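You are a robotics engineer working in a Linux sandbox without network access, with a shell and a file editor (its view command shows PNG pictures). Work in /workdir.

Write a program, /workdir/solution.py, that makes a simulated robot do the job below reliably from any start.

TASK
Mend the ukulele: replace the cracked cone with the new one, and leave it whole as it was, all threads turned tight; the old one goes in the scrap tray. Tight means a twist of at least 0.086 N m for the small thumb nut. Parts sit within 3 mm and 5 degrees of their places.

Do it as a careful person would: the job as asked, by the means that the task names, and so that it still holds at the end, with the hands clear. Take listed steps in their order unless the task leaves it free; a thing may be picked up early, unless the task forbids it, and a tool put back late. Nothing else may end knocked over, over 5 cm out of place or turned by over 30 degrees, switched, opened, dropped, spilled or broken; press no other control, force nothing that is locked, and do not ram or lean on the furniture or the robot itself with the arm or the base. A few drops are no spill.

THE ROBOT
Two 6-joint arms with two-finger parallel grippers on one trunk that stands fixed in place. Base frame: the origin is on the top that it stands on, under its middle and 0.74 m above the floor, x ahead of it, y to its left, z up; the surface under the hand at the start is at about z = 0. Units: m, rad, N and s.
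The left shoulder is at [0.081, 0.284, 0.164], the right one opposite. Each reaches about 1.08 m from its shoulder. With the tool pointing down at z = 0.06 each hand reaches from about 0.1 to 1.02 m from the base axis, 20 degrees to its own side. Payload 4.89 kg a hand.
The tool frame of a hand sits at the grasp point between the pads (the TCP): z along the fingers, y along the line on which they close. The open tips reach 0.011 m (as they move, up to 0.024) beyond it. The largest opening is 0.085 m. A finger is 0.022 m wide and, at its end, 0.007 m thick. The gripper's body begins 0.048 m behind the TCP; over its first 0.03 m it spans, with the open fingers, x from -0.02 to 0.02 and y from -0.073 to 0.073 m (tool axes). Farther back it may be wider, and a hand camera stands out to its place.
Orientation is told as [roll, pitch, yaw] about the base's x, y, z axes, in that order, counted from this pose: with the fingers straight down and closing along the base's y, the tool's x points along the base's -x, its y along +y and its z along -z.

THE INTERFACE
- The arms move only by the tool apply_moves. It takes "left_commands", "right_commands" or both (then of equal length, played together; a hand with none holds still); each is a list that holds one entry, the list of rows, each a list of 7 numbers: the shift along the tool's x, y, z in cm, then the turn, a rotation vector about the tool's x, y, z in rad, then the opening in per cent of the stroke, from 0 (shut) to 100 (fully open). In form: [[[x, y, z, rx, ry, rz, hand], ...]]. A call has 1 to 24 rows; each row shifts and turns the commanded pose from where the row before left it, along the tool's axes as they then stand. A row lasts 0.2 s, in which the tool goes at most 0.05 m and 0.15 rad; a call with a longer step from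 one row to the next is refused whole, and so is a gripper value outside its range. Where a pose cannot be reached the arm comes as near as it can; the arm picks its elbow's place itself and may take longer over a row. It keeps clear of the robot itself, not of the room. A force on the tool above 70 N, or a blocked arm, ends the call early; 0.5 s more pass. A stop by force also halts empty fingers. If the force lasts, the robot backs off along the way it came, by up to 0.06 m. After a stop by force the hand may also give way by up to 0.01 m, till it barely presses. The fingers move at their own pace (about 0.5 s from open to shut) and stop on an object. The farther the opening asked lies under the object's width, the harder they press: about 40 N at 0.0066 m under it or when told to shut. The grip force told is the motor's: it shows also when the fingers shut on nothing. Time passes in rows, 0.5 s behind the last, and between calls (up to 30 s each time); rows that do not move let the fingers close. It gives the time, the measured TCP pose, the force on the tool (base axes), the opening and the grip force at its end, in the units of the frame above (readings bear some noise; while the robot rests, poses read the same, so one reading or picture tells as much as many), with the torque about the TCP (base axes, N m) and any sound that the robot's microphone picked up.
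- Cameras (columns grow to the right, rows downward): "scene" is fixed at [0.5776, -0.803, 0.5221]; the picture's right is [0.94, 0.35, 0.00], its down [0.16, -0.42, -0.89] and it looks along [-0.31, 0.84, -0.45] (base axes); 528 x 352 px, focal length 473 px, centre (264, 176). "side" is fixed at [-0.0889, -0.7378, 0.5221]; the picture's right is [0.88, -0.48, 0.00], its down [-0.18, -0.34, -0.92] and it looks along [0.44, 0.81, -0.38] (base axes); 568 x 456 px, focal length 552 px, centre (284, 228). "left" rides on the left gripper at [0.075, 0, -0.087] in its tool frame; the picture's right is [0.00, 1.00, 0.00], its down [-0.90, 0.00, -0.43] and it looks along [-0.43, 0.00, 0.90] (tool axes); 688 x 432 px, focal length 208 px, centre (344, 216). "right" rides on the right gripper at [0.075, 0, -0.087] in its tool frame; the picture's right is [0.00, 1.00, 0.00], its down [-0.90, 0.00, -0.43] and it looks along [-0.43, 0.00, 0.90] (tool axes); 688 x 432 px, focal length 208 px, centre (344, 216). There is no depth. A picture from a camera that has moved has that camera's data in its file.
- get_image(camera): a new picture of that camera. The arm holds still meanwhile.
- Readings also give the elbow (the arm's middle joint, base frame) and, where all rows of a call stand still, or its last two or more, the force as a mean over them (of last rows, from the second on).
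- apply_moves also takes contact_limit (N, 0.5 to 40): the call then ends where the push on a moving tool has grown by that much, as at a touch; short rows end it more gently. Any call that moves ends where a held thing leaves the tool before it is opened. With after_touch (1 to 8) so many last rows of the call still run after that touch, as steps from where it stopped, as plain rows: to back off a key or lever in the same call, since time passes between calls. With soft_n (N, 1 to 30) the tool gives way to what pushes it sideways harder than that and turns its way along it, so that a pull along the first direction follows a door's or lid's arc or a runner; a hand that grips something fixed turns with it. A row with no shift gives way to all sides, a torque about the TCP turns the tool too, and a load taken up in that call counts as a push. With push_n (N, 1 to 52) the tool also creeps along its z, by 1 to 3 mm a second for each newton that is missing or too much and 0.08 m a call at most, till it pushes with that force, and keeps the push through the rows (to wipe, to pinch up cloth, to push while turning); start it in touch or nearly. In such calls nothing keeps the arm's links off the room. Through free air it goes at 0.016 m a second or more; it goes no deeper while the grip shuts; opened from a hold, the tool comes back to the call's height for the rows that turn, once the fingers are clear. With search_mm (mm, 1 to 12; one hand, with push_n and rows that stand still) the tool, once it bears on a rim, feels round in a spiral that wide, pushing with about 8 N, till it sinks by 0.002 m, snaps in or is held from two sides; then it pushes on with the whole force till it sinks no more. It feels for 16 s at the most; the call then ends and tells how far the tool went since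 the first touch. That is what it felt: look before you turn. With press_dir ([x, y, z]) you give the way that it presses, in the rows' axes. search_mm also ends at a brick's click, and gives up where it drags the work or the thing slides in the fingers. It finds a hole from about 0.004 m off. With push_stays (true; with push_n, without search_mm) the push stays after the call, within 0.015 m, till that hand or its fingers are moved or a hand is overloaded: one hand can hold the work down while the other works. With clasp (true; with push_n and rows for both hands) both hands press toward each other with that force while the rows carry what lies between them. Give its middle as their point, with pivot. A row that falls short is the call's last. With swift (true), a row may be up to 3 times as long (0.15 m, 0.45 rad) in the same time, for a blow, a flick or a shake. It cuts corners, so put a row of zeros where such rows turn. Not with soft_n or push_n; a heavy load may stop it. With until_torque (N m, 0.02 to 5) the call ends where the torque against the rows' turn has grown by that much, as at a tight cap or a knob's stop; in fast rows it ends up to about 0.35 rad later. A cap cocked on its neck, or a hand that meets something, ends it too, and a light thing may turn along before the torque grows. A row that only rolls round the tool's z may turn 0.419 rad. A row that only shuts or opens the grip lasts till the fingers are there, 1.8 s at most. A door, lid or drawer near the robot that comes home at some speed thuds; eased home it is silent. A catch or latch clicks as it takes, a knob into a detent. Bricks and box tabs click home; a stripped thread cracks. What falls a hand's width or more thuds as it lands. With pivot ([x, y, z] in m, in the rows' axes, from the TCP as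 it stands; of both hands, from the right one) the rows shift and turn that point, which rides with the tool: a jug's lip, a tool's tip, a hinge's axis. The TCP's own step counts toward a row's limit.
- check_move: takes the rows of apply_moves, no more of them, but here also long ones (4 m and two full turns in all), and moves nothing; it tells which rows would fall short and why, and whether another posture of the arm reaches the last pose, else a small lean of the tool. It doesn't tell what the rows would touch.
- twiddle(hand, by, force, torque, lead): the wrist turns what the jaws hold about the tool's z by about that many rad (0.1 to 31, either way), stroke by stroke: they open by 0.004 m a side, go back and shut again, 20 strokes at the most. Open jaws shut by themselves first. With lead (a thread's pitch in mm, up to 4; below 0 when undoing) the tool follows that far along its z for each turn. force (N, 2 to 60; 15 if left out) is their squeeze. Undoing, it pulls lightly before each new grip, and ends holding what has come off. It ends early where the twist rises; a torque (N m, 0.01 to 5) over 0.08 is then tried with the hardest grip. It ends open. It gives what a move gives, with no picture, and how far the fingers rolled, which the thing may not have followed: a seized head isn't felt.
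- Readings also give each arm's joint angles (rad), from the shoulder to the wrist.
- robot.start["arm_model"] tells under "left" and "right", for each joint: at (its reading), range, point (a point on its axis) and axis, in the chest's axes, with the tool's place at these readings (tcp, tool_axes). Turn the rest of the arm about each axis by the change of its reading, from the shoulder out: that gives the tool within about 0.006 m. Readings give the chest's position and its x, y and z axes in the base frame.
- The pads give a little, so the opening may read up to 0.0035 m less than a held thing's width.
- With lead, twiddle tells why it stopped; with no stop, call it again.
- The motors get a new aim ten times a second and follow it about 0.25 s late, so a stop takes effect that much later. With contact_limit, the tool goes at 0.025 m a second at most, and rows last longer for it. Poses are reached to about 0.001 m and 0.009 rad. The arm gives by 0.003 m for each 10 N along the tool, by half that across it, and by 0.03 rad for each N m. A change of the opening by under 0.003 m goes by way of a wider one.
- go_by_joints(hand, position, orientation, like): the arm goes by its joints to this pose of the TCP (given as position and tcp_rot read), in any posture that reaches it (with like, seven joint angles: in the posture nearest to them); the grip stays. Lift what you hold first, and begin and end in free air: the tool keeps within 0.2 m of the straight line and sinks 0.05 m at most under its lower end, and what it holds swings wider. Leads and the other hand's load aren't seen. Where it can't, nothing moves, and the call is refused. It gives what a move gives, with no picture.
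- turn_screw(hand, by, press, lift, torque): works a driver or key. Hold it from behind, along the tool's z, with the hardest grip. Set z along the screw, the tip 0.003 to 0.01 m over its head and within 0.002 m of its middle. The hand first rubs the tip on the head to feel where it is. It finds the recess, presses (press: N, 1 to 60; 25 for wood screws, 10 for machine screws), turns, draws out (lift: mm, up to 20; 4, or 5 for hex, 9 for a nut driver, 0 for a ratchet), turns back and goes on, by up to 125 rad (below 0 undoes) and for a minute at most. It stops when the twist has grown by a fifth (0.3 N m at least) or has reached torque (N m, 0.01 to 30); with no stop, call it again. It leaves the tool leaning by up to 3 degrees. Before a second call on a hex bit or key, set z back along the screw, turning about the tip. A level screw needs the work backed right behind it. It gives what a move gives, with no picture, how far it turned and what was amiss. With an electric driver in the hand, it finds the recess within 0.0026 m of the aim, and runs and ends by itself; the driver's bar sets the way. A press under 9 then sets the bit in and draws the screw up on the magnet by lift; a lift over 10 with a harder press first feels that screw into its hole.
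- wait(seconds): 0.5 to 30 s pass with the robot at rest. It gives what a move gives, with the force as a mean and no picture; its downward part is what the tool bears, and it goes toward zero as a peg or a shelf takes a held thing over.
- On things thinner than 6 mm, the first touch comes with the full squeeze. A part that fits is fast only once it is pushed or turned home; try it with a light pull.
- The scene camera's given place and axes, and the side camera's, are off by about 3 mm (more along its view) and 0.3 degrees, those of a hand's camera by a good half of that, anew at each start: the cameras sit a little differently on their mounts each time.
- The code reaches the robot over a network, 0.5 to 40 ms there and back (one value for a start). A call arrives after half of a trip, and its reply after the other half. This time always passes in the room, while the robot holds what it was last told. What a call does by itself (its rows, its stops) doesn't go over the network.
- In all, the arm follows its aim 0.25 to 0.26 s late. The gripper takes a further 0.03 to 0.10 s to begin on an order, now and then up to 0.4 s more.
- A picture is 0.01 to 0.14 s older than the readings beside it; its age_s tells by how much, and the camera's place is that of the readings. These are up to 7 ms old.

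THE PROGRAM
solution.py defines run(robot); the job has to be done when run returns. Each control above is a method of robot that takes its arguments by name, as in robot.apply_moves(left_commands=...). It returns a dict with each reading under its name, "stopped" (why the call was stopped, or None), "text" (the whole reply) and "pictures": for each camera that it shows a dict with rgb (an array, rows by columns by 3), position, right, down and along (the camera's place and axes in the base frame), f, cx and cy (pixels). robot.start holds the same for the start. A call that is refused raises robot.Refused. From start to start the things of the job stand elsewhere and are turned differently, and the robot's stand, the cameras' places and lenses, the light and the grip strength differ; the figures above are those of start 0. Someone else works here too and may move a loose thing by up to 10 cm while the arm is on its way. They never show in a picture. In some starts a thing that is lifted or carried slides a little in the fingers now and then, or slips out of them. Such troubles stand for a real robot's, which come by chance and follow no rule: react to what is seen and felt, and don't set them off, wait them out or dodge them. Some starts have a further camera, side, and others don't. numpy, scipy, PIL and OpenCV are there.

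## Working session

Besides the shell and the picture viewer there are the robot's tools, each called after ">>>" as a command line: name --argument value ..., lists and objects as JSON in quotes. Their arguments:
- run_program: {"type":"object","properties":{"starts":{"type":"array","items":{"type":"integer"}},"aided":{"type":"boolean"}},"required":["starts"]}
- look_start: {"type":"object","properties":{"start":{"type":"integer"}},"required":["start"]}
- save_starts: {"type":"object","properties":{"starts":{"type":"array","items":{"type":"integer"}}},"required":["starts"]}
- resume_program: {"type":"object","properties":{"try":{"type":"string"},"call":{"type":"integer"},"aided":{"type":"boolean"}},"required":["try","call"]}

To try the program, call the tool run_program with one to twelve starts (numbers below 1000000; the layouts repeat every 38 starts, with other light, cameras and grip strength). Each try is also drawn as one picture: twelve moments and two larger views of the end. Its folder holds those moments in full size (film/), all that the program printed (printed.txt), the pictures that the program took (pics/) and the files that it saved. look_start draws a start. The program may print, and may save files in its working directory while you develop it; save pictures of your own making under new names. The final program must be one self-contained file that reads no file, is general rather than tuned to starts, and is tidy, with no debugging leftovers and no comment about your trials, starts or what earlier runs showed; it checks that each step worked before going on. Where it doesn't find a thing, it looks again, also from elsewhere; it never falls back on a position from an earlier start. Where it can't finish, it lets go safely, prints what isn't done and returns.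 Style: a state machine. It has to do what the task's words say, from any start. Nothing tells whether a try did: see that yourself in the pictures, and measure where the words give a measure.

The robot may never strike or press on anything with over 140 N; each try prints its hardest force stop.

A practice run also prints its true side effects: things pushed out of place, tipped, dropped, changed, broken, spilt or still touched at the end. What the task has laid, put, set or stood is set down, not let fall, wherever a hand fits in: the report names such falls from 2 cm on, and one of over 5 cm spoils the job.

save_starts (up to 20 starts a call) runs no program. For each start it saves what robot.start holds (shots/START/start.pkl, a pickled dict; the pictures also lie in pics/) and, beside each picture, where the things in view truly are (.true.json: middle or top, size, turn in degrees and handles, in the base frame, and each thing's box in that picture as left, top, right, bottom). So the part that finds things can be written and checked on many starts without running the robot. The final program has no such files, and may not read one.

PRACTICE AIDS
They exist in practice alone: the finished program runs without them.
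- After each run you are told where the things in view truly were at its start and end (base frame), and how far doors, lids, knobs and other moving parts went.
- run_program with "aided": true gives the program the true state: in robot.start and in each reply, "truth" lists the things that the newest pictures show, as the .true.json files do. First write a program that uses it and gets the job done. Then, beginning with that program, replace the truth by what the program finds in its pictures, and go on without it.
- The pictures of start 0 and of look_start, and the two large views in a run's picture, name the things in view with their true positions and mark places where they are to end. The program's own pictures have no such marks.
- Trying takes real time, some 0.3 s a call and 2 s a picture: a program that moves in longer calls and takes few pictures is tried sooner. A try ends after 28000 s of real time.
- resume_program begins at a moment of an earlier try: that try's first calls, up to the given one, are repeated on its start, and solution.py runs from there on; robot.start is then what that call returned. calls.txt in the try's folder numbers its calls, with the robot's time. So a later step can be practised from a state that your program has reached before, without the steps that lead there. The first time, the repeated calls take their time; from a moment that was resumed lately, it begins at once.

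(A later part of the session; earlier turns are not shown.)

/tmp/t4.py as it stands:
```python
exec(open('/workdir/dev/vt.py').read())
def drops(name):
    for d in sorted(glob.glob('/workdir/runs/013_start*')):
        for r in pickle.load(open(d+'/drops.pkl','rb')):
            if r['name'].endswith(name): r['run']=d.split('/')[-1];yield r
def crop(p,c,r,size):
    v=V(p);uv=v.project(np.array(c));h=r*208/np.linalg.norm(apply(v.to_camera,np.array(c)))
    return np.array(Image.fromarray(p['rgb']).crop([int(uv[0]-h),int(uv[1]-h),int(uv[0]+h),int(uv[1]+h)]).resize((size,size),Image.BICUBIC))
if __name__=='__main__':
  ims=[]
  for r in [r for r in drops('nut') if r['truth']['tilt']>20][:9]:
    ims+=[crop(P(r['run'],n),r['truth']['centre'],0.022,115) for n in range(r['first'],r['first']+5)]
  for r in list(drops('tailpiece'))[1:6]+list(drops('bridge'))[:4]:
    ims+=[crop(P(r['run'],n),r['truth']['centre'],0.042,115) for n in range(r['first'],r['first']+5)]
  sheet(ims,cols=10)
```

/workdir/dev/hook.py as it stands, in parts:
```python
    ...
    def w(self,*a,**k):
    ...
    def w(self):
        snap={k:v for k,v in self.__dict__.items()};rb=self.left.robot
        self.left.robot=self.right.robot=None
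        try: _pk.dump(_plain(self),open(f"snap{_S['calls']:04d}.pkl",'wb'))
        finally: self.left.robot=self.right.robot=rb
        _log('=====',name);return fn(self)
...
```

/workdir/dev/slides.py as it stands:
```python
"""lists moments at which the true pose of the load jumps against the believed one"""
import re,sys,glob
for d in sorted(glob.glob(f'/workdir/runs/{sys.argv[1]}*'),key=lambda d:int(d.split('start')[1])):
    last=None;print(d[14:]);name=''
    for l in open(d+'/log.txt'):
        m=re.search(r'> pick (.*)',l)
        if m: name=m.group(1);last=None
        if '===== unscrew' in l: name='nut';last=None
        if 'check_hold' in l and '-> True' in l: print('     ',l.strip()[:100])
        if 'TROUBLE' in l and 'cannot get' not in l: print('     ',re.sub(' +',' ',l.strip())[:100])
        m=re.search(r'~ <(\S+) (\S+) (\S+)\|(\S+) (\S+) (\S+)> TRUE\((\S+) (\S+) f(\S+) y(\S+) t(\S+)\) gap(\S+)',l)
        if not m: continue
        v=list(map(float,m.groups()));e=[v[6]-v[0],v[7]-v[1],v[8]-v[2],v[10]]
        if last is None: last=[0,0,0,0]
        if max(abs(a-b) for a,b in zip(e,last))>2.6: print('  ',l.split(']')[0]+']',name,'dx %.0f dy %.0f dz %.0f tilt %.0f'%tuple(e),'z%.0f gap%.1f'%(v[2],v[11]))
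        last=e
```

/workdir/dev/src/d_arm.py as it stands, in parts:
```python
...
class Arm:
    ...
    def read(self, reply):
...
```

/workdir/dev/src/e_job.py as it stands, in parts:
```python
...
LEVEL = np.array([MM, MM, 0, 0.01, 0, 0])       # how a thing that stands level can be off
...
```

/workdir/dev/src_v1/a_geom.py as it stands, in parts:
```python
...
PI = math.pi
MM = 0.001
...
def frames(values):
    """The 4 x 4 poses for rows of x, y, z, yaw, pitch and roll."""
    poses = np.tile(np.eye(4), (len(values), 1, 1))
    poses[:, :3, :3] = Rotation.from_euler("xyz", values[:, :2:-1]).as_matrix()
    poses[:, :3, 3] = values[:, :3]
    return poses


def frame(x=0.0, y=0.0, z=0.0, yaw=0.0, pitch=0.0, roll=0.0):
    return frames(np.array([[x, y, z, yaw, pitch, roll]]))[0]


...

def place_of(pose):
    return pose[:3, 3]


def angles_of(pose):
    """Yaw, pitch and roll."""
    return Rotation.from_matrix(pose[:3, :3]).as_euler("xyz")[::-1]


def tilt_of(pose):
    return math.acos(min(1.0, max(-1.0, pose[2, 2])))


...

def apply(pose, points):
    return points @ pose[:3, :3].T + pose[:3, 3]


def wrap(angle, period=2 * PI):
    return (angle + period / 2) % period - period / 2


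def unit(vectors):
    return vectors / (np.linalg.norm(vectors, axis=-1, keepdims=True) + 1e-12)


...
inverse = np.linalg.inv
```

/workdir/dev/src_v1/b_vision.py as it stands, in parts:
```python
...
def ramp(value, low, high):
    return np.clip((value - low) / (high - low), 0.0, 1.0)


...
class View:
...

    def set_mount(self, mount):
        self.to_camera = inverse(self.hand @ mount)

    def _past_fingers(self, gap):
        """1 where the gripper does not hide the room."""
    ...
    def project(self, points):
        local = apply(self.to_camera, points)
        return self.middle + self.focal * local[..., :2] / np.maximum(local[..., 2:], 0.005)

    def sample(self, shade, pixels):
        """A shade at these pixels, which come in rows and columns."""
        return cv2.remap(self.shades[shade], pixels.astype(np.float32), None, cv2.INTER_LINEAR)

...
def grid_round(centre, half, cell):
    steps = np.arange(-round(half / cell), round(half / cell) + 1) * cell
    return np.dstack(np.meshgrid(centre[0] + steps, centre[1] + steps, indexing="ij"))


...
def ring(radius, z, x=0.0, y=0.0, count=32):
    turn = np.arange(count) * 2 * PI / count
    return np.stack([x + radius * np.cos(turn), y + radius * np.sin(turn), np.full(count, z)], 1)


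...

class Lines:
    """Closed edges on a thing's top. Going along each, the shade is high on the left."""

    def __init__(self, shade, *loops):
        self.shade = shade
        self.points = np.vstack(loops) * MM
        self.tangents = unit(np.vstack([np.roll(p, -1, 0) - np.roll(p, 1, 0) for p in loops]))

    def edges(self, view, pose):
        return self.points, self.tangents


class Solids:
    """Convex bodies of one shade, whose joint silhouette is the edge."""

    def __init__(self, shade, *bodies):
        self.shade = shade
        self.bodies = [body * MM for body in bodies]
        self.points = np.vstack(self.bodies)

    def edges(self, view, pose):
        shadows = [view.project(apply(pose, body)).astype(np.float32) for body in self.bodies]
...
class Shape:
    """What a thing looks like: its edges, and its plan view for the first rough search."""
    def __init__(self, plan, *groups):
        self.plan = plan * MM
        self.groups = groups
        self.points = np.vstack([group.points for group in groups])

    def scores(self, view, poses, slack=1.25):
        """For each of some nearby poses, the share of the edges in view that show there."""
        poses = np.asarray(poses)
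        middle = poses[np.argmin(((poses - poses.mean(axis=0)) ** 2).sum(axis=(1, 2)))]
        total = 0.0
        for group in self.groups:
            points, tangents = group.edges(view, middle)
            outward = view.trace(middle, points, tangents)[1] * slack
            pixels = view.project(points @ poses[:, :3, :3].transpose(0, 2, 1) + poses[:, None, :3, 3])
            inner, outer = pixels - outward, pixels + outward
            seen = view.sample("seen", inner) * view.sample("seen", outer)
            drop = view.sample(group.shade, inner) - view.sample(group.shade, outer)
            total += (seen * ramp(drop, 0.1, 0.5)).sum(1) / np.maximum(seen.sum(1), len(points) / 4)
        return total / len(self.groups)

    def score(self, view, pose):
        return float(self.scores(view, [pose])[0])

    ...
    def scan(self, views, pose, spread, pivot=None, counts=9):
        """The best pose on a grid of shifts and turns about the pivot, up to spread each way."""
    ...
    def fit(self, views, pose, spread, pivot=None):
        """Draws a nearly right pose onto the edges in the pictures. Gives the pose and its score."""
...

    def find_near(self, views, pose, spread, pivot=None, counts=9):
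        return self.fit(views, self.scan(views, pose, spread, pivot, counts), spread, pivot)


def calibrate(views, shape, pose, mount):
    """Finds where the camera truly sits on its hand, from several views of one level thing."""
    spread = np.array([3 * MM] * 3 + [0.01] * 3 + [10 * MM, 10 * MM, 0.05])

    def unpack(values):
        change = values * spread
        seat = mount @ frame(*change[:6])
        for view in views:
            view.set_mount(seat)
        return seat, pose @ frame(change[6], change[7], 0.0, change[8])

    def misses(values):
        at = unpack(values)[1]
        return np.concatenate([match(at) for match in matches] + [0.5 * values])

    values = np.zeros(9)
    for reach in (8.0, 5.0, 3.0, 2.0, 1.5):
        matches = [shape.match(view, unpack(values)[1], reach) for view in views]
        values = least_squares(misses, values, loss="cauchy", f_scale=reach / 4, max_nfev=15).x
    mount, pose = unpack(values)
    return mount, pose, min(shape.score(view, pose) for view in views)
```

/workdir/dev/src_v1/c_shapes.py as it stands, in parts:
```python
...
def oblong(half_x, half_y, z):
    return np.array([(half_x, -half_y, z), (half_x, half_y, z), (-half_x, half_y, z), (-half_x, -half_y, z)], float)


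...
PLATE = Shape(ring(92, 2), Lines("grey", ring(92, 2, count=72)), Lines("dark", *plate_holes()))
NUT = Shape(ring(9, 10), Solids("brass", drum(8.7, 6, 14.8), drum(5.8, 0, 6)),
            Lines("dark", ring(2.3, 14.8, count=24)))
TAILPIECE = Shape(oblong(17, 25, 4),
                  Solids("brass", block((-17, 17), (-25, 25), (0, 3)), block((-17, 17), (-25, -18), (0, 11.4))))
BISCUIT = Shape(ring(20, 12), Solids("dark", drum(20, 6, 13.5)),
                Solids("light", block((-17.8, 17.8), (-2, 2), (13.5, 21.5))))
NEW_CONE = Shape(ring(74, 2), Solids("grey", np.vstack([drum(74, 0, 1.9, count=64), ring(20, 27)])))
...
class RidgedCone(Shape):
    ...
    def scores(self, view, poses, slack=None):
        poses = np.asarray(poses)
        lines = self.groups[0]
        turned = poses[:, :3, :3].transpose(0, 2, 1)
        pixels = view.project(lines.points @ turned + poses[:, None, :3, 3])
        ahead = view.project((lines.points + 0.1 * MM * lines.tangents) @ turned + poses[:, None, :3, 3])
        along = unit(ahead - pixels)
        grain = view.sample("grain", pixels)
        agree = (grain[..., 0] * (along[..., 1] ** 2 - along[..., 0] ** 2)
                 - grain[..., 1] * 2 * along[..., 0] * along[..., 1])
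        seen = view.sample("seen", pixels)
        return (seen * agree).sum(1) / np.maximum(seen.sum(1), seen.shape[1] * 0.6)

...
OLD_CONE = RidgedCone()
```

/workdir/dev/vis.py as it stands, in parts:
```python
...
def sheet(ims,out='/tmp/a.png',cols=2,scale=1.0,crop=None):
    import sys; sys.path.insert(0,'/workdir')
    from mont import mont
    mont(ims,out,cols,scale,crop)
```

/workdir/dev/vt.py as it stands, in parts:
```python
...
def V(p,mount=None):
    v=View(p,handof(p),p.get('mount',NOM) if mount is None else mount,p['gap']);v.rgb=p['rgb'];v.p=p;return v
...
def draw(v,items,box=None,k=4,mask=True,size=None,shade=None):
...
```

View /tmp/drops.png

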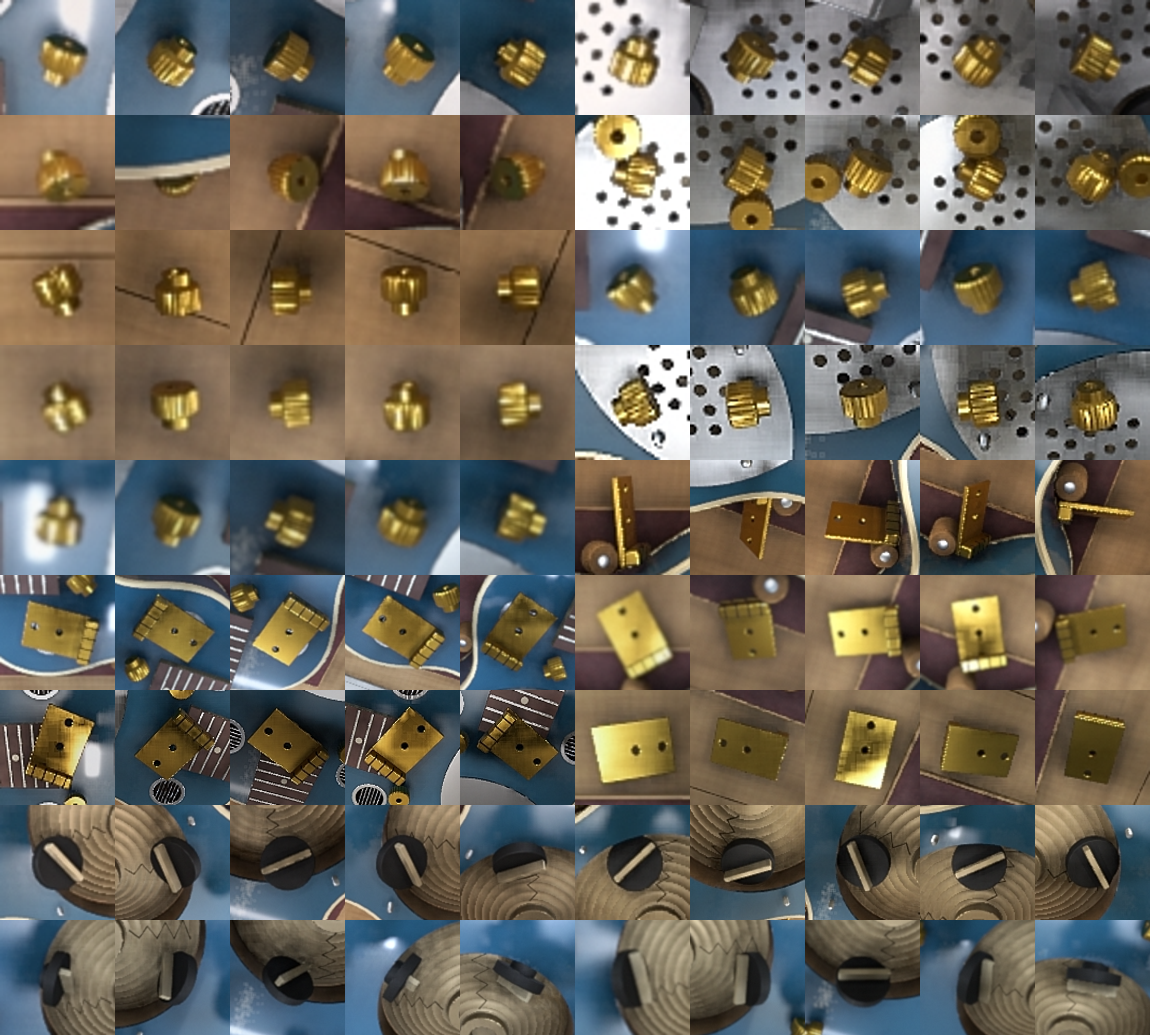

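View /workdir/runs/011_start0/film.png

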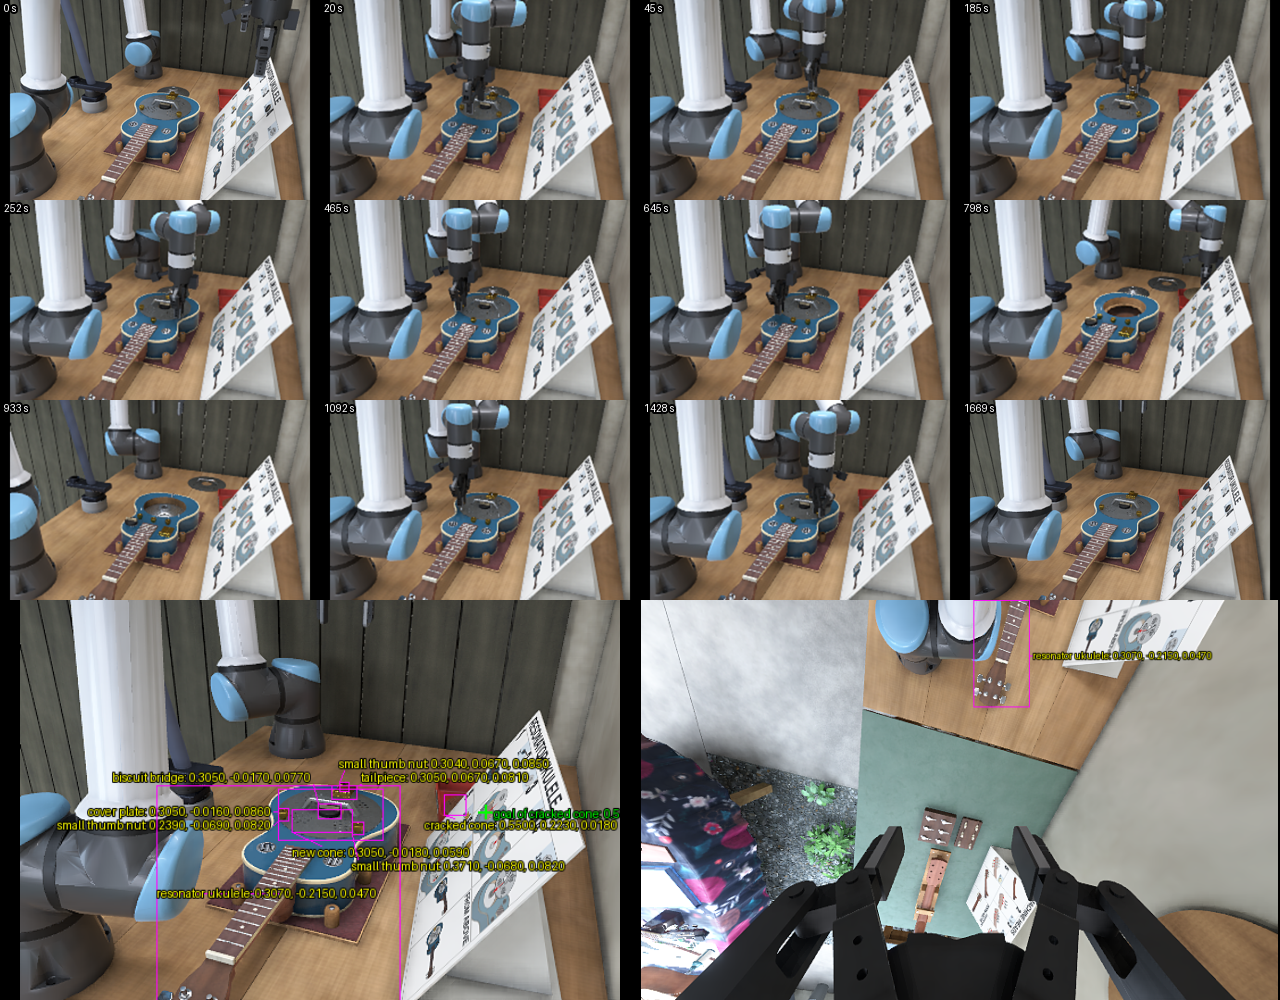

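```bash
cd /workdir; python dev/slides.py 011 | grep -v check_hold | head -80; python - <<'E'
exec(open('/tmp/t4.py').read().split("if __name__")[0])
for nm in ('nut','tailpiece','plate','bridge'):
    for r in drops(nm):
        t=r['truth'];c=apply(inverse(r['body']),np.array(t['centre']))*1000
        print(r['run'][4:],nm,r['first'],r['last'],c.round(0),'tilt',t['tilt'],'yaw',t['yaw'],'from',(apply(inverse(r['body']),r['at'][:3,3])*1000).round(0)[:2])
E
```

```text
011_start0
   [888 c345] new cone dx 0 dy 3 dz -2 tilt 2 z75 gap39.1
   [891 c348] new cone dx -0 dy 4 dz -1 tilt 1 z72 gap38.7
   [894 c349] new cone dx -0 dy 5 dz -14 tilt 11 z65 gap38.7
   [909 c356] new cone dx -0 dy 6 dz -20 tilt 13 z60 gap38.7
   [911 c359] new cone dx -0 dy -0 dz -3 tilt 1 z75 gap38.7
   [926 c370] new cone dx 0 dy -1 dz -1 tilt 0 z46 gap38.7
011_start1
   [657 c153] tailpiece dx 0 dy -0 dz -1 tilt 5 z106 gap34.0
   [663 c158] tailpiece dx 0 dy 0 dz -1 tilt 0 z74 gap47.9
   [831 c306] new cone dx -0 dy 3 dz -4 tilt 3 z76 gap39.1
   [841 c320] new cone dx 0 dy -1 dz -4 tilt 2 z77 gap38.8
   [968 c434] tailpiece dx 1 dy -1 dz -1 tilt 7 z90 gap34.0
   [973 c437] tailpiece dx 1 dy 0 dz -1 tilt 0 z76 gap48.0
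011_start2
      [902 c342] !! TROUBLE pick the fingers missed the new cone
      [924 c365] !! TROUBLE pick the fingers missed the new cone
011_start4
   [844 c312] new cone dx -0 dy 3 dz -2 tilt 2 z75 gap38.7
   [857 c328] new cone dx -0 dy 4 dz 1 tilt 0 z73 gap38.7
   [866 c329] new cone dx 0 dy 6 dz -12 tilt 9 z65 gap38.7
   [868 c332] new cone dx 0 dy -1 dz -4 tilt 2 z76 gap38.7
      [917 c367] !! TROUBLE shut the arm was stopped on its way
011_start5
      [644 c134] !! TROUBLE pick the tailpiece has been moved
011_start6
   [733 c212] biscuit bridge dx 39 dy 83 dz -54 tilt 71 z96 gap0.0
      [733 c212] !! TROUBLE carry the part left the fingers
      [775 c247] !! TROUBLE find the biscuit bridge was not found
      [805 c274] !! TROUBLE find the biscuit bridge was not found
011_start7
      [787 c226] !! TROUBLE pick the cracked cone has been moved
   [881 c307] new cone dx 0 dy 4 dz -4 tilt 3 z77 gap40.0
      [881 c307] !! TROUBLE carry something is in the way of the new cone
   [885 c313] new cone dx -0 dy -0 dz -1 tilt 1 z77 gap40.0
   [1013 c434] tailpiece dx 0 dy 0 dz 1 tilt 3 z89 gap34.0
   [1043 c452] tailpiece dx -0 dy 1 dz 1 tilt 0 z74 gap48.5
011_start8
   [981 c428] tailpiece dx 17 dy -73 dz -34 tilt 27 z107 gap0.0
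      [981 c428] !! TROUBLE carry the part left the fingers
      [1021 c461] !! TROUBLE find the tailpiece was not found
   [1049 c488] tailpiece dx -0 dy -10 dz 0 tilt 26 z106 gap34.3
   [1055 c491] tailpiece dx 0 dy 11 dz -8 tilt 35 z108 gap34.3
   [1059 c496] tailpiece dx 0 dy -2 dz -5 tilt 13 z91 gap34.3
      [1142 c545] !! TROUBLE seat the tailpiece does not go into its place
   [1144 c547] tailpiece dx -2 dy -1 dz -18 tilt 24 z91 gap48.0
011_start9
   [693 c181] cover plate dx -0 dy -0 dz -28 tilt 0 z100 gap0.0
   [867 c330] new cone dx 0 dy -3 dz -27 tilt 16 z48 gap39.6
   [871 c333] new cone dx 0 dy -0 dz -4 tilt 2 z48 gap39.6
   [877 c338] new cone dx 1 dy -0 dz -0 tilt 2 z76 gap39.6
   [878 c340] new cone dx 0 dy 3 dz -1 tilt 3 z75 gap39.6
   [889 c353] new cone dx 0 dy 0 dz -4 tilt 2 z76 gap39.6
   [908 c364] new cone dx -0 dy 0 dz -1 tilt 0 z46 gap39.6
   [989 c438] cover plate dx 0 dy 0 dz -6 tilt 0 z103 gap16.1
   [991 c441] cover plate dx -0 dy -0 dz -0 tilt 1 z89 gap16.1
   [1023 c471] tailpiece dx 1 dy 1 dz -35 tilt 0 z108 gap0.1
      [1023 c471] !! TROUBLE carry the part left the fingers
011_start10
   [848 c312] new cone dx -1 dy 2 dz -5 tilt 3 z76 gap39.6
   [851 c317] new cone dx 0 dy 4 dz -9 tilt 5 z76 gap39.6
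   [862 c324] new cone dx -0 dy 4 dz 1 tilt 0 z44 gap39.2
start0 nut 12 16 [ -28. -112.    9.] tilt 90 yaw -107.0 from [ -29. -110.]
start0 nut 19 23 [ 41. -29.  11.] tilt 90 yaw 77.0 from [ 46. -38.]
start0 nut 26 30 [-131.  -31.  -64.] tilt 41 yaw -50.0 from [-143.  -35.]
start1 nut 13 17 [  16. -122.    8.] tilt 0 yaw -94.0 from [  25. -123.]
start1 nut 20 24 [-51. -45.  11.] tilt 90 yaw -10.0 from [-36. -44.]
start1 nut 27 31 [-186.  -12.  -64.] tilt 90 yaw -67.0 from [-168.    1.]
start10 nut 13 17 [  15. -117.    9.] tilt 90 yaw 132.0 from [ -11. -104.]
start10 nut 20 24 [ 55. -52.  10.] tilt 6 yaw -73.0 from [ 45. -54.]
start10 nut 27 31 [-154.  -47.  -64.] tilt 90 yaw -65.0 from [-167.  -52.]
start11 nut 12 16 [ -12. -109.    8.] tilt 0 yaw -34.0 from [ -14. -121.]
start11 nut 19 23 [ 47. -61.  11.] tilt 90 yaw -152.0 from [ 34. -61.]
start2 nut 12 16 [ -20. -113.    9.] tilt 90 yaw -91.0 from [ -12. -119.]
start2 nut 19 23 [ 15. -52.  10.] tilt 0 yaw -99.0 from [ 29. -54.]
start2 nut 26 30 [-147.   -3.  -65.] tilt 0 yaw -146.0 from [-154.   11.]
start4 nut 13 17 [  36. -122.    8.] tilt 0 yaw 131.0 from [  38. -122.]
start4 nut 20 24 [ 67. -39.  10.] tilt 0 yaw -97.0 from [ 50. -34.]
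start4 nut 27 31 [-152.   39.  -64.] tilt 52 yaw 141.0 from [-167.   29.]
start5 nut 12 16 [  -6. -121.    8.] tilt 0 yaw -175.0 from [  -8. -104.]
start5 nut 19 23 [-57. -23.  10.] tilt 0 yaw -155.0 from [-48. -36.]
start7 nut 13 17 [  42. -112.    8.] tilt 0 yaw 93.0 from [  25. -115.]
start7 nut 20 24 [ 54. -39.  11.] tilt 90 yaw -19.0 from [ 56. -52.]
start7 nut 27 31 [-136.  101.  -64.] tilt 90 yaw -17.0 from [-141.   84.]
start0 tailpiece 34 38 [ -75. -114.    6.] tilt 0 yaw -4.0 from [ -61. -112.]
start1 tailpiece 35 39 [-113.  -67.  -47.] tilt 61 yaw 12.0 from [ -51. -110.]
start10 tailpiece 37 41 [  53. -136.    6.] tilt 0 yaw 75.0 from [  55. -122.]
start2 tailpiece 37 41 [-134.  -89.  -61.] tilt 12 yaw 28.0 from [-104.  -82.]
start4 tailpiece 35 39 [  -8. -133.   12.] tilt 0 yaw -22.0 from [   4. -139.]
start7 tailpiece 35 39 [-150.  -82.  -71.] tilt 168 yaw -83.0 from [-85. -66.]
start0 plate 42 46 [ 32. 193. -22.] tilt 25 yaw -90.0 from [ -9. 169.]
start1 plate 43 47 [-52. 205. -39.] tilt 13 yaw -74.0 from [-19. 171.]
start10 plate 45 49 [ 21. 137.   8.] tilt 21 yaw -88.0 from [ 19. 133.]
start2 plate 45 49 [ -8. 160.   3.] tilt 22 yaw -90.0 from [ -9. 157.]
start4 plate 43 47 [ -9. 178. -18.] tilt 29 yaw -87.0 from [ -9. 129.]
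start7 plate 43 47 [  9. 160. -13.] tilt 33 yaw -86.0 from [  7. 141.]
start0 bridge 50 54 [ 31. -54.  -3.] tilt 34 yaw -43.0 from [ 30. -53.]
start1 bridge 51 55 [-53. -18.  -9.] tilt 18 yaw 44.0 from [-35. -29.]
start10 bridge 53 57 [-11. -62.  -2.] tilt 71 yaw -23.0 from [  6. -71.]
start2 bridge 53 57 [  2. -61.  -2.] tilt 60 yaw -58.0 from [ 26. -67.]
start4 bridge 51 55 [-29. -46.  -9.] tilt 18 yaw -115.0 from [-25. -23.]
start7 bridge 51 55 [-31. -53.  -2.] tilt 72 yaw -45.0 from [-33. -67.]
```

```bash
cd /workdir; cp -r dev/src dev/src_v2; python - <<'E'
import re
p='dev/src/a_geom.py';s=open(p).read()
s=s.replace('''def apply(pose, points):
    return points @ pose[:3, :3].T + pose[:3, 3]
''','''def apply(pose, points):
    return points @ pose[:3, :3].T + pose[:3, 3]


def apply_each(poses, points):
    return points @ poses[:, :3, :3].transpose(0, 2, 1) + poses[:, None, :3, 3]
''')
s=s.replace('''def tilt_of(pose):
    return math.acos(min(1.0, max(-1.0, pose[2, 2])))
''','''def tilt_of(pose):
    return np.arccos(np.clip(pose[..., 2, 2], -1.0, 1.0))
''')
s=s.replace('''def place_of(pose):
    return pose[:3, 3]
''','''def place_of(pose):
    return pose[..., :3, 3]
''')
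open(p,'w').write(s)

p='dev/src/b_vision.py';s=open(p).read()
s=s.replace('''    def set_mount(self, mount):
        self.to_camera = inverse(self.hand @ mount)
''','''    def set_mount(self, mount):
        self.eye = place_of(self.hand @ mount)
        self.to_camera = inverse(self.hand @ mount)
''')
s=s.replace('''class Lines:
    """Closed edges on a thing's top. Going along each, the shade is high on the left."""

    def __init__(self, shade, *loops):
        self.shade = shade
        self.points = np.vstack(loops) * MM
        self.tangents = unit(np.vstack([np.roll(p, -1, 0) - np.roll(p, 1, 0) for p in loops]))

    def edges(self, view, pose):
        return self.points, self.tangents
''','''class Lines:
    """Closed edges on a thing's top. Going along each, the shade is high on the left."""

    def __init__(self, shade, *loops):
        self.shade = shade
        self.points = np.vstack(loops) * MM
        self.tangents = unit(np.vstack([np.roll(p, -1, 0) - np.roll(p, 1, 0) for p in loops]))

    def edges(self, view, pose):
        return self.points, self.tangents


class Bores(Lines):
    """The mouths of holes that go through a thing, from its top down to z = 0."""

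    def edges(self, view, pose):
        if unit(view.eye - place_of(pose)) @ pose[:3, 2] > 0:
            return self.points, self.tangents
        return self.points * [1, 1, 0], -self.tangents
''')
s=s.replace('''            pixels = view.project(points @ poses[:, :3, :3].transpose(0, 2, 1) + poses[:, None, :3, 3])
''','''            pixels = view.project(apply_each(poses, points))
''')
s=s.replace('''        self.points = np.vstack([group.points for group in groups])

''','''        self.points = np.vstack([group.points for group in groups])
        self.middle = (self.points.min(axis=0) + self.points.max(axis=0)) / 2
        self.size = np.linalg.norm(self.points - self.middle, axis=1).max()

''')
s=s.replace('''    def find_near(self, views, pose, spread, pivot=None, counts=9):
        return self.fit(views, self.scan(views, pose, spread, pivot, counts), spread, pivot)
''','''    def find_near(self, views, pose, spread, pivot=None, counts=9):
        return self.fit(views, self.scan(views, pose, spread, pivot, counts), spread, pivot)

    def contrast(self, view, poses, band):
        """A broad measure of how the thing stands out at each pose, however that is turned."""
        compass = ring(1.0, 0.0, count=24)[:, :2]
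        blobs = [self.groups[0]] + [group for group in self.groups[1:] if isinstance(group, Solids)]
        total = 0.0
        for group in blobs:
            pixels = view.project(apply_each(poses, group.corners)).astype(np.float32)
            rim = np.take_along_axis(pixels, (compass[::2] @ pixels.transpose(0, 2, 1)).argmax(2)[..., None], 1)
            rim = np.stack([rim, (rim + np.roll(rim, -1, 1)) / 2], axis=2).reshape(len(poses), -1, 2)
            spokes = rim - rim.mean(axis=1, keepdims=True)
            slack = band * np.linalg.norm(spokes, axis=2, keepdims=True).mean(axis=1, keepdims=True)
            inner, outer = rim - band * spokes, rim + slack * compass
            within = np.minimum(view.sample(group.shade, inner), view.sample(group.shade, rim - 2 * band * spokes))
            drop = within - view.sample(group.shade, outer)
            seen = view.sample("seen", inner) * view.sample("seen", outer)
            total += (seen * ramp(drop, 0.0, 0.6)).sum(1) / np.maximum(seen.sum(1), 16)
        return total / len(blobs)

    def hunt(self, views, poses, count, spin=True):
        """Climbs from many random poses to the few unlike ones that suit the pictures best."""
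        chance = np.random.default_rng(0)
        centre = frame(*self.middle)
        stride = np.array([self.size] * 3 + [1.5 * spin, 1.5, 1.5])

        def rate(some, band):
            return np.concatenate([sum(self.contrast(view, lot, band) for view in views) / len(views)
                                   for lot in np.array_split(some, len(some) // 2000 + 1)])

        for kept, band in ((600, 0.3), (300, 0.2), (150, 0.12), (80, 0.07)):
            scores = rate(poses, band)
            best = np.argsort(-scores)[:kept]
            poses, scores = poses[best], scores[best]
            for _ in range(25):
                steps = chance.normal(size=(len(poses), 6)) * stride * band * chance.random((len(poses), 1))
                tried = poses @ centre @ frames(steps) @ inverse(centre)
                rated = rate(tried, band)
                poses[rated > scores] = tried[rated > scores]
                scores = np.maximum(scores, rated)
        marks = np.hstack([place_of(poses @ centre) / self.size, poses[:, :3, 2]])
        found = []
        while len(found) < count and scores.max() > 0.1:
            best = scores.argmax()
            found.append((poses[best], scores[best]))
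            scores[np.linalg.norm(marks - marks[best], axis=1) < 0.35] = 0
        return found
''')
s=s.replace('''        self.tangents = unit(np.vstack([np.roll(p, -1, 0) - np.roll(p, 1, 0) for p in loops]))
''','''        self.corners = self.points[::3]
        self.tangents = unit(np.vstack([np.roll(p, -1, 0) - np.roll(p, 1, 0) for p in loops]))
''')
s=s.replace('''        self.points = np.vstack(self.bodies)
''','''        self.points = np.vstack(self.bodies)
        self.corners = self.points[::1 + len(self.points) // 45]
''')
open(p,'w').write(s)
p='dev/src/c_shapes.py';s=open(p).read()
s=s.replace('Lines("dark", ring(2.3, 14.8, count=24))','Bores("dark", ring(2.3, 14.8, count=24))')
s=s.replace('''        turned = poses[:, :3, :3].transpose(0, 2, 1)
        pixels = view.project(lines.points @ turned + poses[:, None, :3, 3])
        ahead = view.project((lines.points + 0.1 * MM * lines.tangents) @ turned + poses[:, None, :3, 3])
''','''        pixels = view.project(apply_each(poses, lines.points))
        ahead = view.project(apply_each(poses, lines.points + 0.1 * MM * lines.tangents))
''')
open(p,'w').write(s)
E
cat > /tmp/h1.py <<'E'
import time
exec(open('/tmp/t4.py').read().split("if __name__")[0])
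TP2=Shape(oblong(17,25,4),TAILPIECE.groups[0],Bores("dark",ring(2.4,3,count=12),ring(2.1,3,y=19,count=12)))
SH={'nut':NUT,'tailpiece':TP2,'bridge':BISCUIT,'plate':PLATE}
def seeds(sh,c,reach,n,body,rg,big=None):
    T=np.tile(np.eye(4),(n,1,1))
    if big is None: T[:,:3,:3]=Rotation.random(n,random_state=1).as_matrix()
    else: T=frames(np.c_[np.zeros((n,4)),rg.normal(size=(n,2))*0.3])@frame(yaw=big)
    T[:,:3,3]=c+rg.uniform(-1,1,(n,3))*reach
    return T@frame(*-sh.middle)
def test(nm,show=False,sel=None):
  ims=[];sh=SH[nm]
  for i,r in enumerate(drops(nm)):
    if sel and i not in sel: continue
    t=r['truth'];c=np.array(t['centre']);rg=np.random.default_rng(i)
    vs=[V(P(r['run'],n)) for n in range(r['first']+1,r['last']+1)];t0=time.time()
    big=angles_of(r['body'])[0] if nm=='plate' else None
    f=sh.hunt(vs,seeds(sh,c+rg.uniform(-.5,.5,3)*sh.size*.5,sh.size*.6,4000,r['body'],rg,big),6,big is None);t1=time.time()
    sp=[3*MM]*3+[.15*(nm!='nut'),.15,.15];res=[]
    for T,s in f:
        if big is not None: T=sh.scan(vs,sh.fit(vs,T,sp,T@frame(*sh.middle))[0],[0,0,0,.7,0,0],counts=81)
        for k in range(2): T,e=sh.fit(vs,T,sp,T@frame(*sh.middle))
        res.append((e,s,T))
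    o=sorted(range(len(res)),key=lambda k:-res[k][0]);e,s,T=res[o[0]]
    alt=[res[k][0] for k in o if np.linalg.norm(res[k][2][:3,2]-T[:3,2])>.4]
    print(i,r['run'][9:],len(vs),'true t%d'%t['tilt'],'got t%.0f'%np.degrees(tilt_of(T)),'d',((apply(T,sh.middle)-c)*1000).round(1),'e%.2f r%.2f rank%d alt%.2f'%(e,s,o[0],max(alt+[0])),'%.1fs %.1fs'%(t1-t0,time.time()-t1))
    if show: ims+=[cv2.resize(draw(v,[(sh,T)],size=280,mask=False),(280,210)) for v in vs[:4]]
  if show: sheet(ims,cols=4)
if __name__=='__main__':
  for nm in sys.argv[1:]: test(nm)
E
python /tmp/h1.py nut tailpiece bridge plate
```

```text
0 0 4 true t90 got t12 d [-0.3 -0.1 -3. ] e0.40 r0.52 rank1 alt0.39 0.7s 0.5s
1 0 4 true t90 got t147 d [-0.2  0.5  1. ] e0.49 r0.49 rank5 alt0.46 0.7s 0.5s
2 0 4 true t41 got t40 d [ 0.1 -0.1 -0.6] e0.69 r0.55 rank1 alt0.65 0.7s 0.5s
3 1 4 true t0 got t1 d [-0.5  0.1 -1.3] e0.86 r0.61 rank4 alt0.46 0.8s 0.5s
4 1 4 true t90 got t6 d [ 0.3  0.4 -2.6] e0.56 r0.58 rank0 alt0.51 0.9s 0.4s
5 1 4 true t90 got t7 d [-0.5 -0.2 -4.7] e0.71 r0.56 rank5 alt0.60 0.7s 0.4s
6 10 4 true t90 got t6 d [-0.8 -0.5 -3.5] e0.46 r0.48 rank2 alt0.41 0.7s 0.5s
7 10 4 true t6 got t11 d [ 0.4  0.6 -0.4] e0.77 r0.56 rank3 alt0.42 0.7s 0.5s
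8 10 4 true t90 got t90 d [-0.4  0.1 -0.9] e0.62 r0.63 rank0 alt0.60 0.7s 0.5s
9 11 4 true t0 got t2 d [-0.   0.2 -1.4] e0.85 r0.59 rank4 alt0.51 0.7s 0.5s
10 11 4 true t90 got t89 d [ 0.4  0.1 -0.2] e0.60 r0.69 rank0 alt0.59 0.7s 0.5s
11 2 4 true t90 got t11 d [ 0.8 -0.1 -2.8] e0.36 r0.48 rank1 alt0.35 0.7s 0.5s
12 2 4 true t0 got t7 d [ 0.3  0.1 -1.5] e0.55 r0.48 rank5 alt0.39 0.7s 0.5s
13 2 4 true t0 got t11 d [-1.2 -0.9 -0.8] e0.85 r0.50 rank5 alt0.64 0.7s 0.5s
14 4 4 true t0 got t3 d [ 0.6 -0.1 -0.8] e0.86 r0.59 rank4 alt0.50 1.1s 0.8s
15 4 4 true t0 got t2 d [ 0.1 -0.4 -0.9] e0.72 r0.66 rank1 alt0.48 0.7s 0.4s
16 4 4 true t52 got t53 d [ 0.1 -0.4 -0.4] e0.87 r0.66 rank0 alt0.54 0.8s 0.4s
17 5 4 true t0 got t2 d [-0.2  0.2 -1.2] e0.82 r0.57 rank5 alt0.44 1.0s 0.5s
18 5 4 true t0 got t6 d [-0.5  0.2 -1.5] e0.61 r0.48 rank4 alt0.39 0.7s 0.6s
19 7 4 true t0 got t2 d [ 0.   0.5 -0.9] e0.84 r0.61 rank4 alt0.47 0.8s 0.5s
20 7 4 true t90 got t89 d [ 0.4  0.3 -0.3] e0.62 r0.56 rank5 alt0.53 0.7s 0.5s
21 7 4 true t90 got t2 d [ 0.4  0.4 -3. ] e0.75 r0.68 rank4 alt0.66 0.8s 0.6s
0 0 4 true t0 got t179 d [ 0.1  0.2 -8.9] e0.79 r0.70 rank3 alt0.55 0.7s 0.5s
1 1 4 true t61 got t62 d [-0.2 -0.9 -1.4] e0.51 r0.71 rank0 alt0.40 0.5s 0.5s
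2 10 4 true t0 got t1 d [ 0.5 -0.2 -0.2] e0.79 r0.69 rank4 alt0.52 0.5s 0.5s
3 2 4 true t12 got t167 d [ 1.9  0.1 -7.8] e0.82 r0.79 rank2 alt0.61 0.5s 0.4s
4 4 4 true t0 got t2 d [-0.6 -0.2 -0.5] e0.95 r0.82 rank1 alt0.84 0.5s 0.5s
5 7 4 true t168 got t168 d [0.4 0.2 0.1] e0.97 r0.91 rank2 alt0.91 0.5s 0.5s
0 0 4 true t34 got t35 d [-1.4  1.5  1.8] e0.86 r0.55 rank2 alt0.58 1.0s 0.4s
1 1 4 true t18 got t19 d [-1.4  0.3  2.6] e0.89 r0.71 rank0 alt0.49 1.1s 0.5s
2 10 4 true t71 got t72 d [0.9 2.7 0.4] e0.80 r0.69 rank0 alt0.49 1.1s 0.5s
3 2 4 true t60 got t60 d [-0.6  2.4  2.1] e0.78 r0.74 rank0 alt0.68 1.4s 0.6s
4 4 4 true t18 got t19 d [-0.  -1.3  2.9] e0.96 r0.79 rank0 alt0.54 1.0s 0.5s
5 7 4 true t72 got t73 d [2.1 2.5 0.5] e0.71 r0.63 rank0 alt0.46 1.0s 0.4s
0 0 4 true t25 got t25 d [ -1.9  -4.8 -10.4] e0.64 r0.72 rank0 alt0.00 0.6s 0.6s
1 1 4 true t13 got t13 d [  2.1   0.4 -11.2] e0.83 r0.75 rank0 alt0.12 0.7s 1.2s
2 10 4 true t21 got t21 d [ -1.7  -4.3 -11.2] e0.73 r0.80 rank0 alt0.00 0.8s 0.1s
3 2 4 true t22 got t22 d [ -1.8  -3.8 -10.5] e0.75 r0.86 rank0 alt0.00 0.8s 0.2s
4 4 4 true t29 got t29 d [ 1.1 -5.6 -9.9] e0.81 r0.93 rank0 alt0.00 0.8s 0.4s
5 7 4 true t33 got t33 d [-1.1 -6.3 -9.4] e0.64 r0.72 rank0 alt0.13 0.7s 0.4s
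```

```bash
cd /workdir; cat > /tmp/h2.py <<'E'
exec(open('/tmp/h1.py').read().split("if __name__")[0])
SIL=Shape(ring(9,10),NUT.groups[0])
ims=[]
def sphere(n):
    k=np.arange(n)+.5;return np.arccos(1-2*k/n),PI*(1+5**.5)*k
for i,r in enumerate(drops('nut')):
    t=r['truth'];c=np.array(t['centre']);rg=np.random.default_rng(i);sh=SIL
    vs=[V(P(r['run'],n)) for n in range(r['first']+1,r['last']+1)];t0=time.time()
    f=sh.hunt(vs,seeds(sh,c+rg.uniform(-.5,.5,3)*sh.size*.5,sh.size*.6,4000,r['body'],rg),6);c0=apply(f[0][0],sh.middle)
    res=[]
    for p,y in zip(*sphere(40)):
        T=frame(*c0,y,p)@frame(*-sh.middle);sp=[3*MM]*3+[0,.25,.25]
        for k in range(2): T,e=sh.fit(vs,T,sp,T@frame(*sh.middle))
        hole=[Shape(ring(9,10),NUT.groups[1]).score(v,T) for v in vs]
        res.append((e,T,hole))
    res.sort(key=lambda x:-x[0]);e,T,h=res[0];alt=[x for x in res if np.linalg.norm(x[1][:3,2]-T[:3,2])>.5][0]
    print(i,'true t%d'%t['tilt'],'got t%.0f'%np.degrees(tilt_of(T)),'d',((apply(T,sh.middle)-c)*1000).round(1),'e%.2f'%e,np.round(h,1),'alt%.2f t%.0f'%(alt[0],np.degrees(tilt_of(alt[1]))),np.round(alt[2],1),'%.1fs'%(time.time()-t0))
    if i in(0,1,4,6,11): ims+=[cv2.resize(draw(v,[(sh,T)],size=280,mask=False),(280,210)) for v in vs[:4]]
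sheet(ims,cols=4)
E
python /tmp/h2.py
```

```text
Traceback (most recent call last):
  File "/tmp/h2.py", line 1, in <module>
    exec(open('/tmp/h1.py').read().split("if __name__")[0])
    ~~~~^^^^^^^^^^^^^^^^^^^^^^^^^^^^^^^^^^^^^^^^^^^^^^^^^^^
  File "<string>", line 2
    exec(open('/tmp/t4.py').read().split("
                                         ^
SyntaxError: unterminated string literal (detected at line 2)
```

View /tmp/a.png

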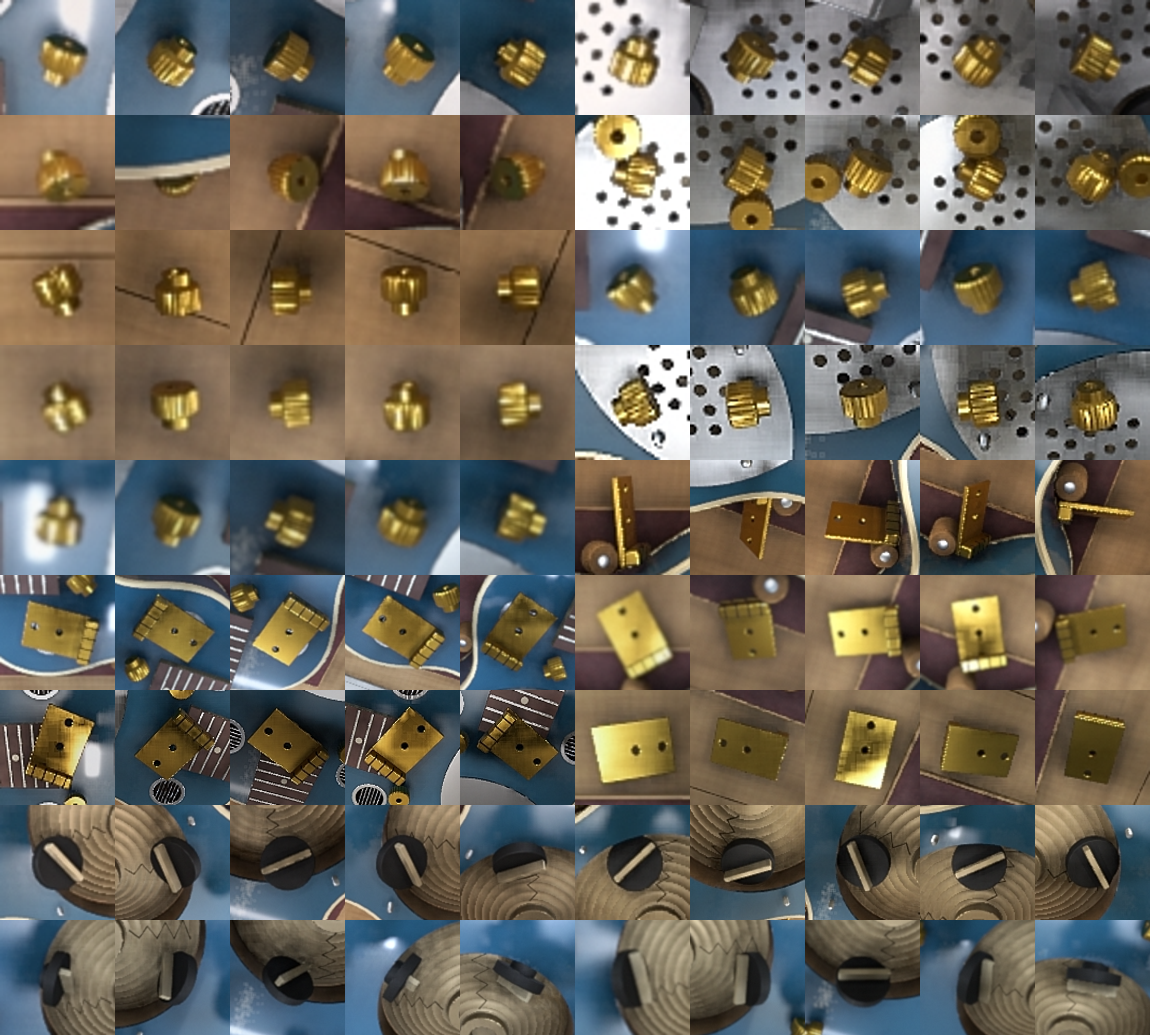

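```bash
cd /workdir; python - <<'E'
s=open('/tmp/t4.py').read().split("if __name__")[0]
h=open('/tmp/h1.py').read().split('\n')
open('/workdir/dev/hl.py','w').write('import time\n'+s+'\n'.join(h[2:]).split("if __name__")[0])
E
sed -i "1s#.*#exec(open('/workdir/dev/hl.py').read())#" /tmp/h2.py; python /tmp/h2.py
```

```text
0 true t90 got t81 d [0.4 0.6 0. ] e0.64 [0.  0.4 0.  0.4] alt0.59 t156 [0.2 0.  0.1 0.4] 4.2s
1 true t90 got t90 d [-0.6  0.5 -0.4] e0.63 [0.1 0.5 0.1 0.1] alt0.56 t133 [0.3 0.4 0.4 0. ] 3.8s
2 true t41 got t41 d [ 0.1 -0.2 -0.6] e0.81 [0.  0.8 0.8 0.4] alt0.78 t172 [0.8 0.4 0.4 0.3] 3.6s
3 true t0 got t5 d [-0.3  0.2 -1.4] e0.72 [1. 1. 1. 1.] alt0.66 t151 [0.  0.1 0.  0.6] 3.9s
4 true t90 got t92 d [ 0.2 -0.2 -0.4] e0.72 [0.3 0.5 0.4 0. ] alt0.65 t158 [0.1 0.2 0.3 0.1] 3.7s
5 true t90 got t88 d [ 0.5 -0.2 -0.2] e0.90 [0.3 0.3 0.1 0.5] alt0.86 t174 [0.4 0.  0.4 0.1] 3.6s
6 true t90 got t87 d [ 0.5  0.  -0.4] e0.57 [0.2 0.3 0.  0.3] alt0.57 t105 [0.2 0.3 0.2 0.2] 3.6s
7 true t6 got t8 d [ 0.2  0.3 -0.7] e0.60 [1. 1. 1. 1.] alt0.57 t78 [0.1 0.1 0.  0.4] 3.6s
8 true t90 got t90 d [-0.4  0.2 -0.6] e0.92 [0.2 0.4 0.2 0.5] alt0.86 t99 [0.4 0.  0.3 0.2] 3.5s
9 true t0 got t8 d [-0.4  0.  -1.5] e0.68 [1. 1. 1. 1.] alt0.63 t176 [0.3 0.3 0.1 0. ] 3.7s
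10 true t90 got t90 d [ 0.4  0.  -0.2] e0.91 [0.5 0.3 0.4 0. ] alt0.72 t7 [0.4 0.3 0.3 0.3] 3.5s
11 true t90 got t110 d [-0.1 -0.5  1.9] e0.59 [0.1 0.1 0.3 0.4] alt0.57 t78 [0.1 0.2 0.2 0.4] 3.5s
12 true t0 got t157 d [-0.1 -0.1  2.8] e0.49 [0.  0.6 0.  0.2] alt0.48 t77 [0.1 0.1 0.4 0.2] 3.5s
13 true t0 got t157 d [-0.1  0.2  5.2] e0.76 [0.9 0.  0.  0. ] alt0.70 t102 [0.4 0.4 0.3 0.5] 3.6s
14 true t0 got t3 d [ 0.7  0.1 -1.2] e0.71 [1. 1. 1. 1.] alt0.70 t151 [0.1 0.  0.7 0. ] 3.6s
15 true t0 got t2 d [ 0.2 -0.3 -1.3] e0.73 [0.6 1.  1.  0.2] alt0.67 t177 [0.2 0.2 0.3 0.1] 3.9s
16 true t52 got t51 d [ 0.2 -0.4 -0.7] e0.87 [0.5 1.  1.  1. ] alt0.85 t14 [0.2 0.  0.  0.2] 3.4s
17 true t0 got t149 d [-0.6 -0.   3.5] e0.67 [0.5 0.  0.  0. ] alt0.65 t150 [0.  0.  0.  0.4] 3.7s
18 true t0 got t151 d [-0.6 -0.3  2.6] e0.57 [0.2 0.  0.  0. ] alt0.51 t70 [0.2 0.1 0.  0.1] 3.6s
19 true t0 got t148 d [-0.3  0.1  3.3] e0.70 [0.5 0.  0.  0. ] alt0.68 t6 [1. 1. 1. 1.] 3.7s
20 true t90 got t88 d [ 0.4  0.2 -0.3] e0.78 [0.5 0.6 0.6 0.1] alt0.66 t121 [0.2 0.3 0.4 0.1] 3.5s
21 true t90 got t88 d [ 0.3 -0.4 -0.2] e0.97 [0.4 0.5 0.2 0.2] alt0.88 t84 [0.2 0.2 0.  0.3] 3.6s
```

```bash
cd /workdir; cat > /tmp/h3.py <<'E'
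exec(open('/workdir/dev/hl.py').read())
import collections
def tr(p,name):
    c=[t for t in p['truth'] or [] if t['name']==name and 'centre' in t];return c[0] if c else None
out=collections.defaultdict(list)
for d in sorted(glob.glob('/workdir/runs/011_start*')):
    run=d.split('/')[-1]
    for n in range(1,len(glob.glob(d+'/p*.pkl'))+1):
        p=P(run,n)
        for name in('new cone','cracked cone'):
            t=tr(p,name)
            if t is None or t['tilt']>1: continue
            c=np.array(t['centre']);H=p['hand'];held=p['load'] and p['load'][0]==name
            if p['load'] and not held: continue
            dist=np.linalg.norm(c[:2]-H[:2,3]);z=t['foot_top_z'][0]
            if name=='cracked cone' and dist>0.01: continue
            if z>0.04 and z<0.05 and (dist>0.01 or tr(p,'biscuit bridge') and np.linalg.norm(np.array(tr(p,'biscuit bridge')['centre'][:2])-c[:2])<.02): continue
            if dist>0.01 and H[2,3]<0.34: continue
            key=(name,'held' if held else 'far' if dist>0.01 else 'well' if z>.04 else 'table')
            v=V(p);g=frame(c[0]+.003,c[1]-.002,z);row=[]
            for sh in (OLD_CONE,NEW_CONE):
                T,s=sh.find_near([v],g,LEVEL*9*[1,1,1,0,1,1],counts=13);row+=[s,np.linalg.norm(T[:2,3]-c[:2])*1000]
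            out[key].append(row)
for k,a in sorted(out.items()):
    a=np.array(a);print(k,len(a),'ridge s',np.percentile(a[:,0],[0,10,50]).round(2),'err',np.percentile(a[:,1],[50,90,100]).round(1),'| grey s',np.percentile(a[:,2],[0,10,50]).round(2),'err',np.percentile(a[:,3],[50,90,100]).round(1))
# mat and pegs
p=P('011_start0',1);import vis
ims=[]
for n,z in((3,0.006),(5,0.006),(3,0.045)):
    p=P('011_start0',n);v=V(p,P('011_start0',12)['mount']);B=P('011_start0',12)['body']
    g=grid_round(np.array([0,-0.06]),0.22,0.001);w=apply(B,np.dstack([g,g[...,0]*0]));im=v.sample('rgb',v.project(np.dstack([w[...,:2],g[...,0]*0+z]))).astype(np.uint8).copy()
    for a in range(-200,201,50):
        for b in range(-250,151,50): cv2.drawMarker(im,(b+60+220,a+220),(0,255,0) if a*b else (255,0,0),cv2.MARKER_CROSS,5)
    ims.append(im)
sheet(ims,cols=3)
E
python /tmp/h3.py
```

```text
Traceback (most recent call last):
  File "/tmp/h3.py", line 22, in <module>
    T,s=sh.find_near([v],g,LEVEL*9*[1,1,1,0,1,1],counts=13);row+=[s,np.linalg.norm(T[:2,3]-c[:2])*1000]
                           ^^^^^
NameError: name 'LEVEL' is not defined
```

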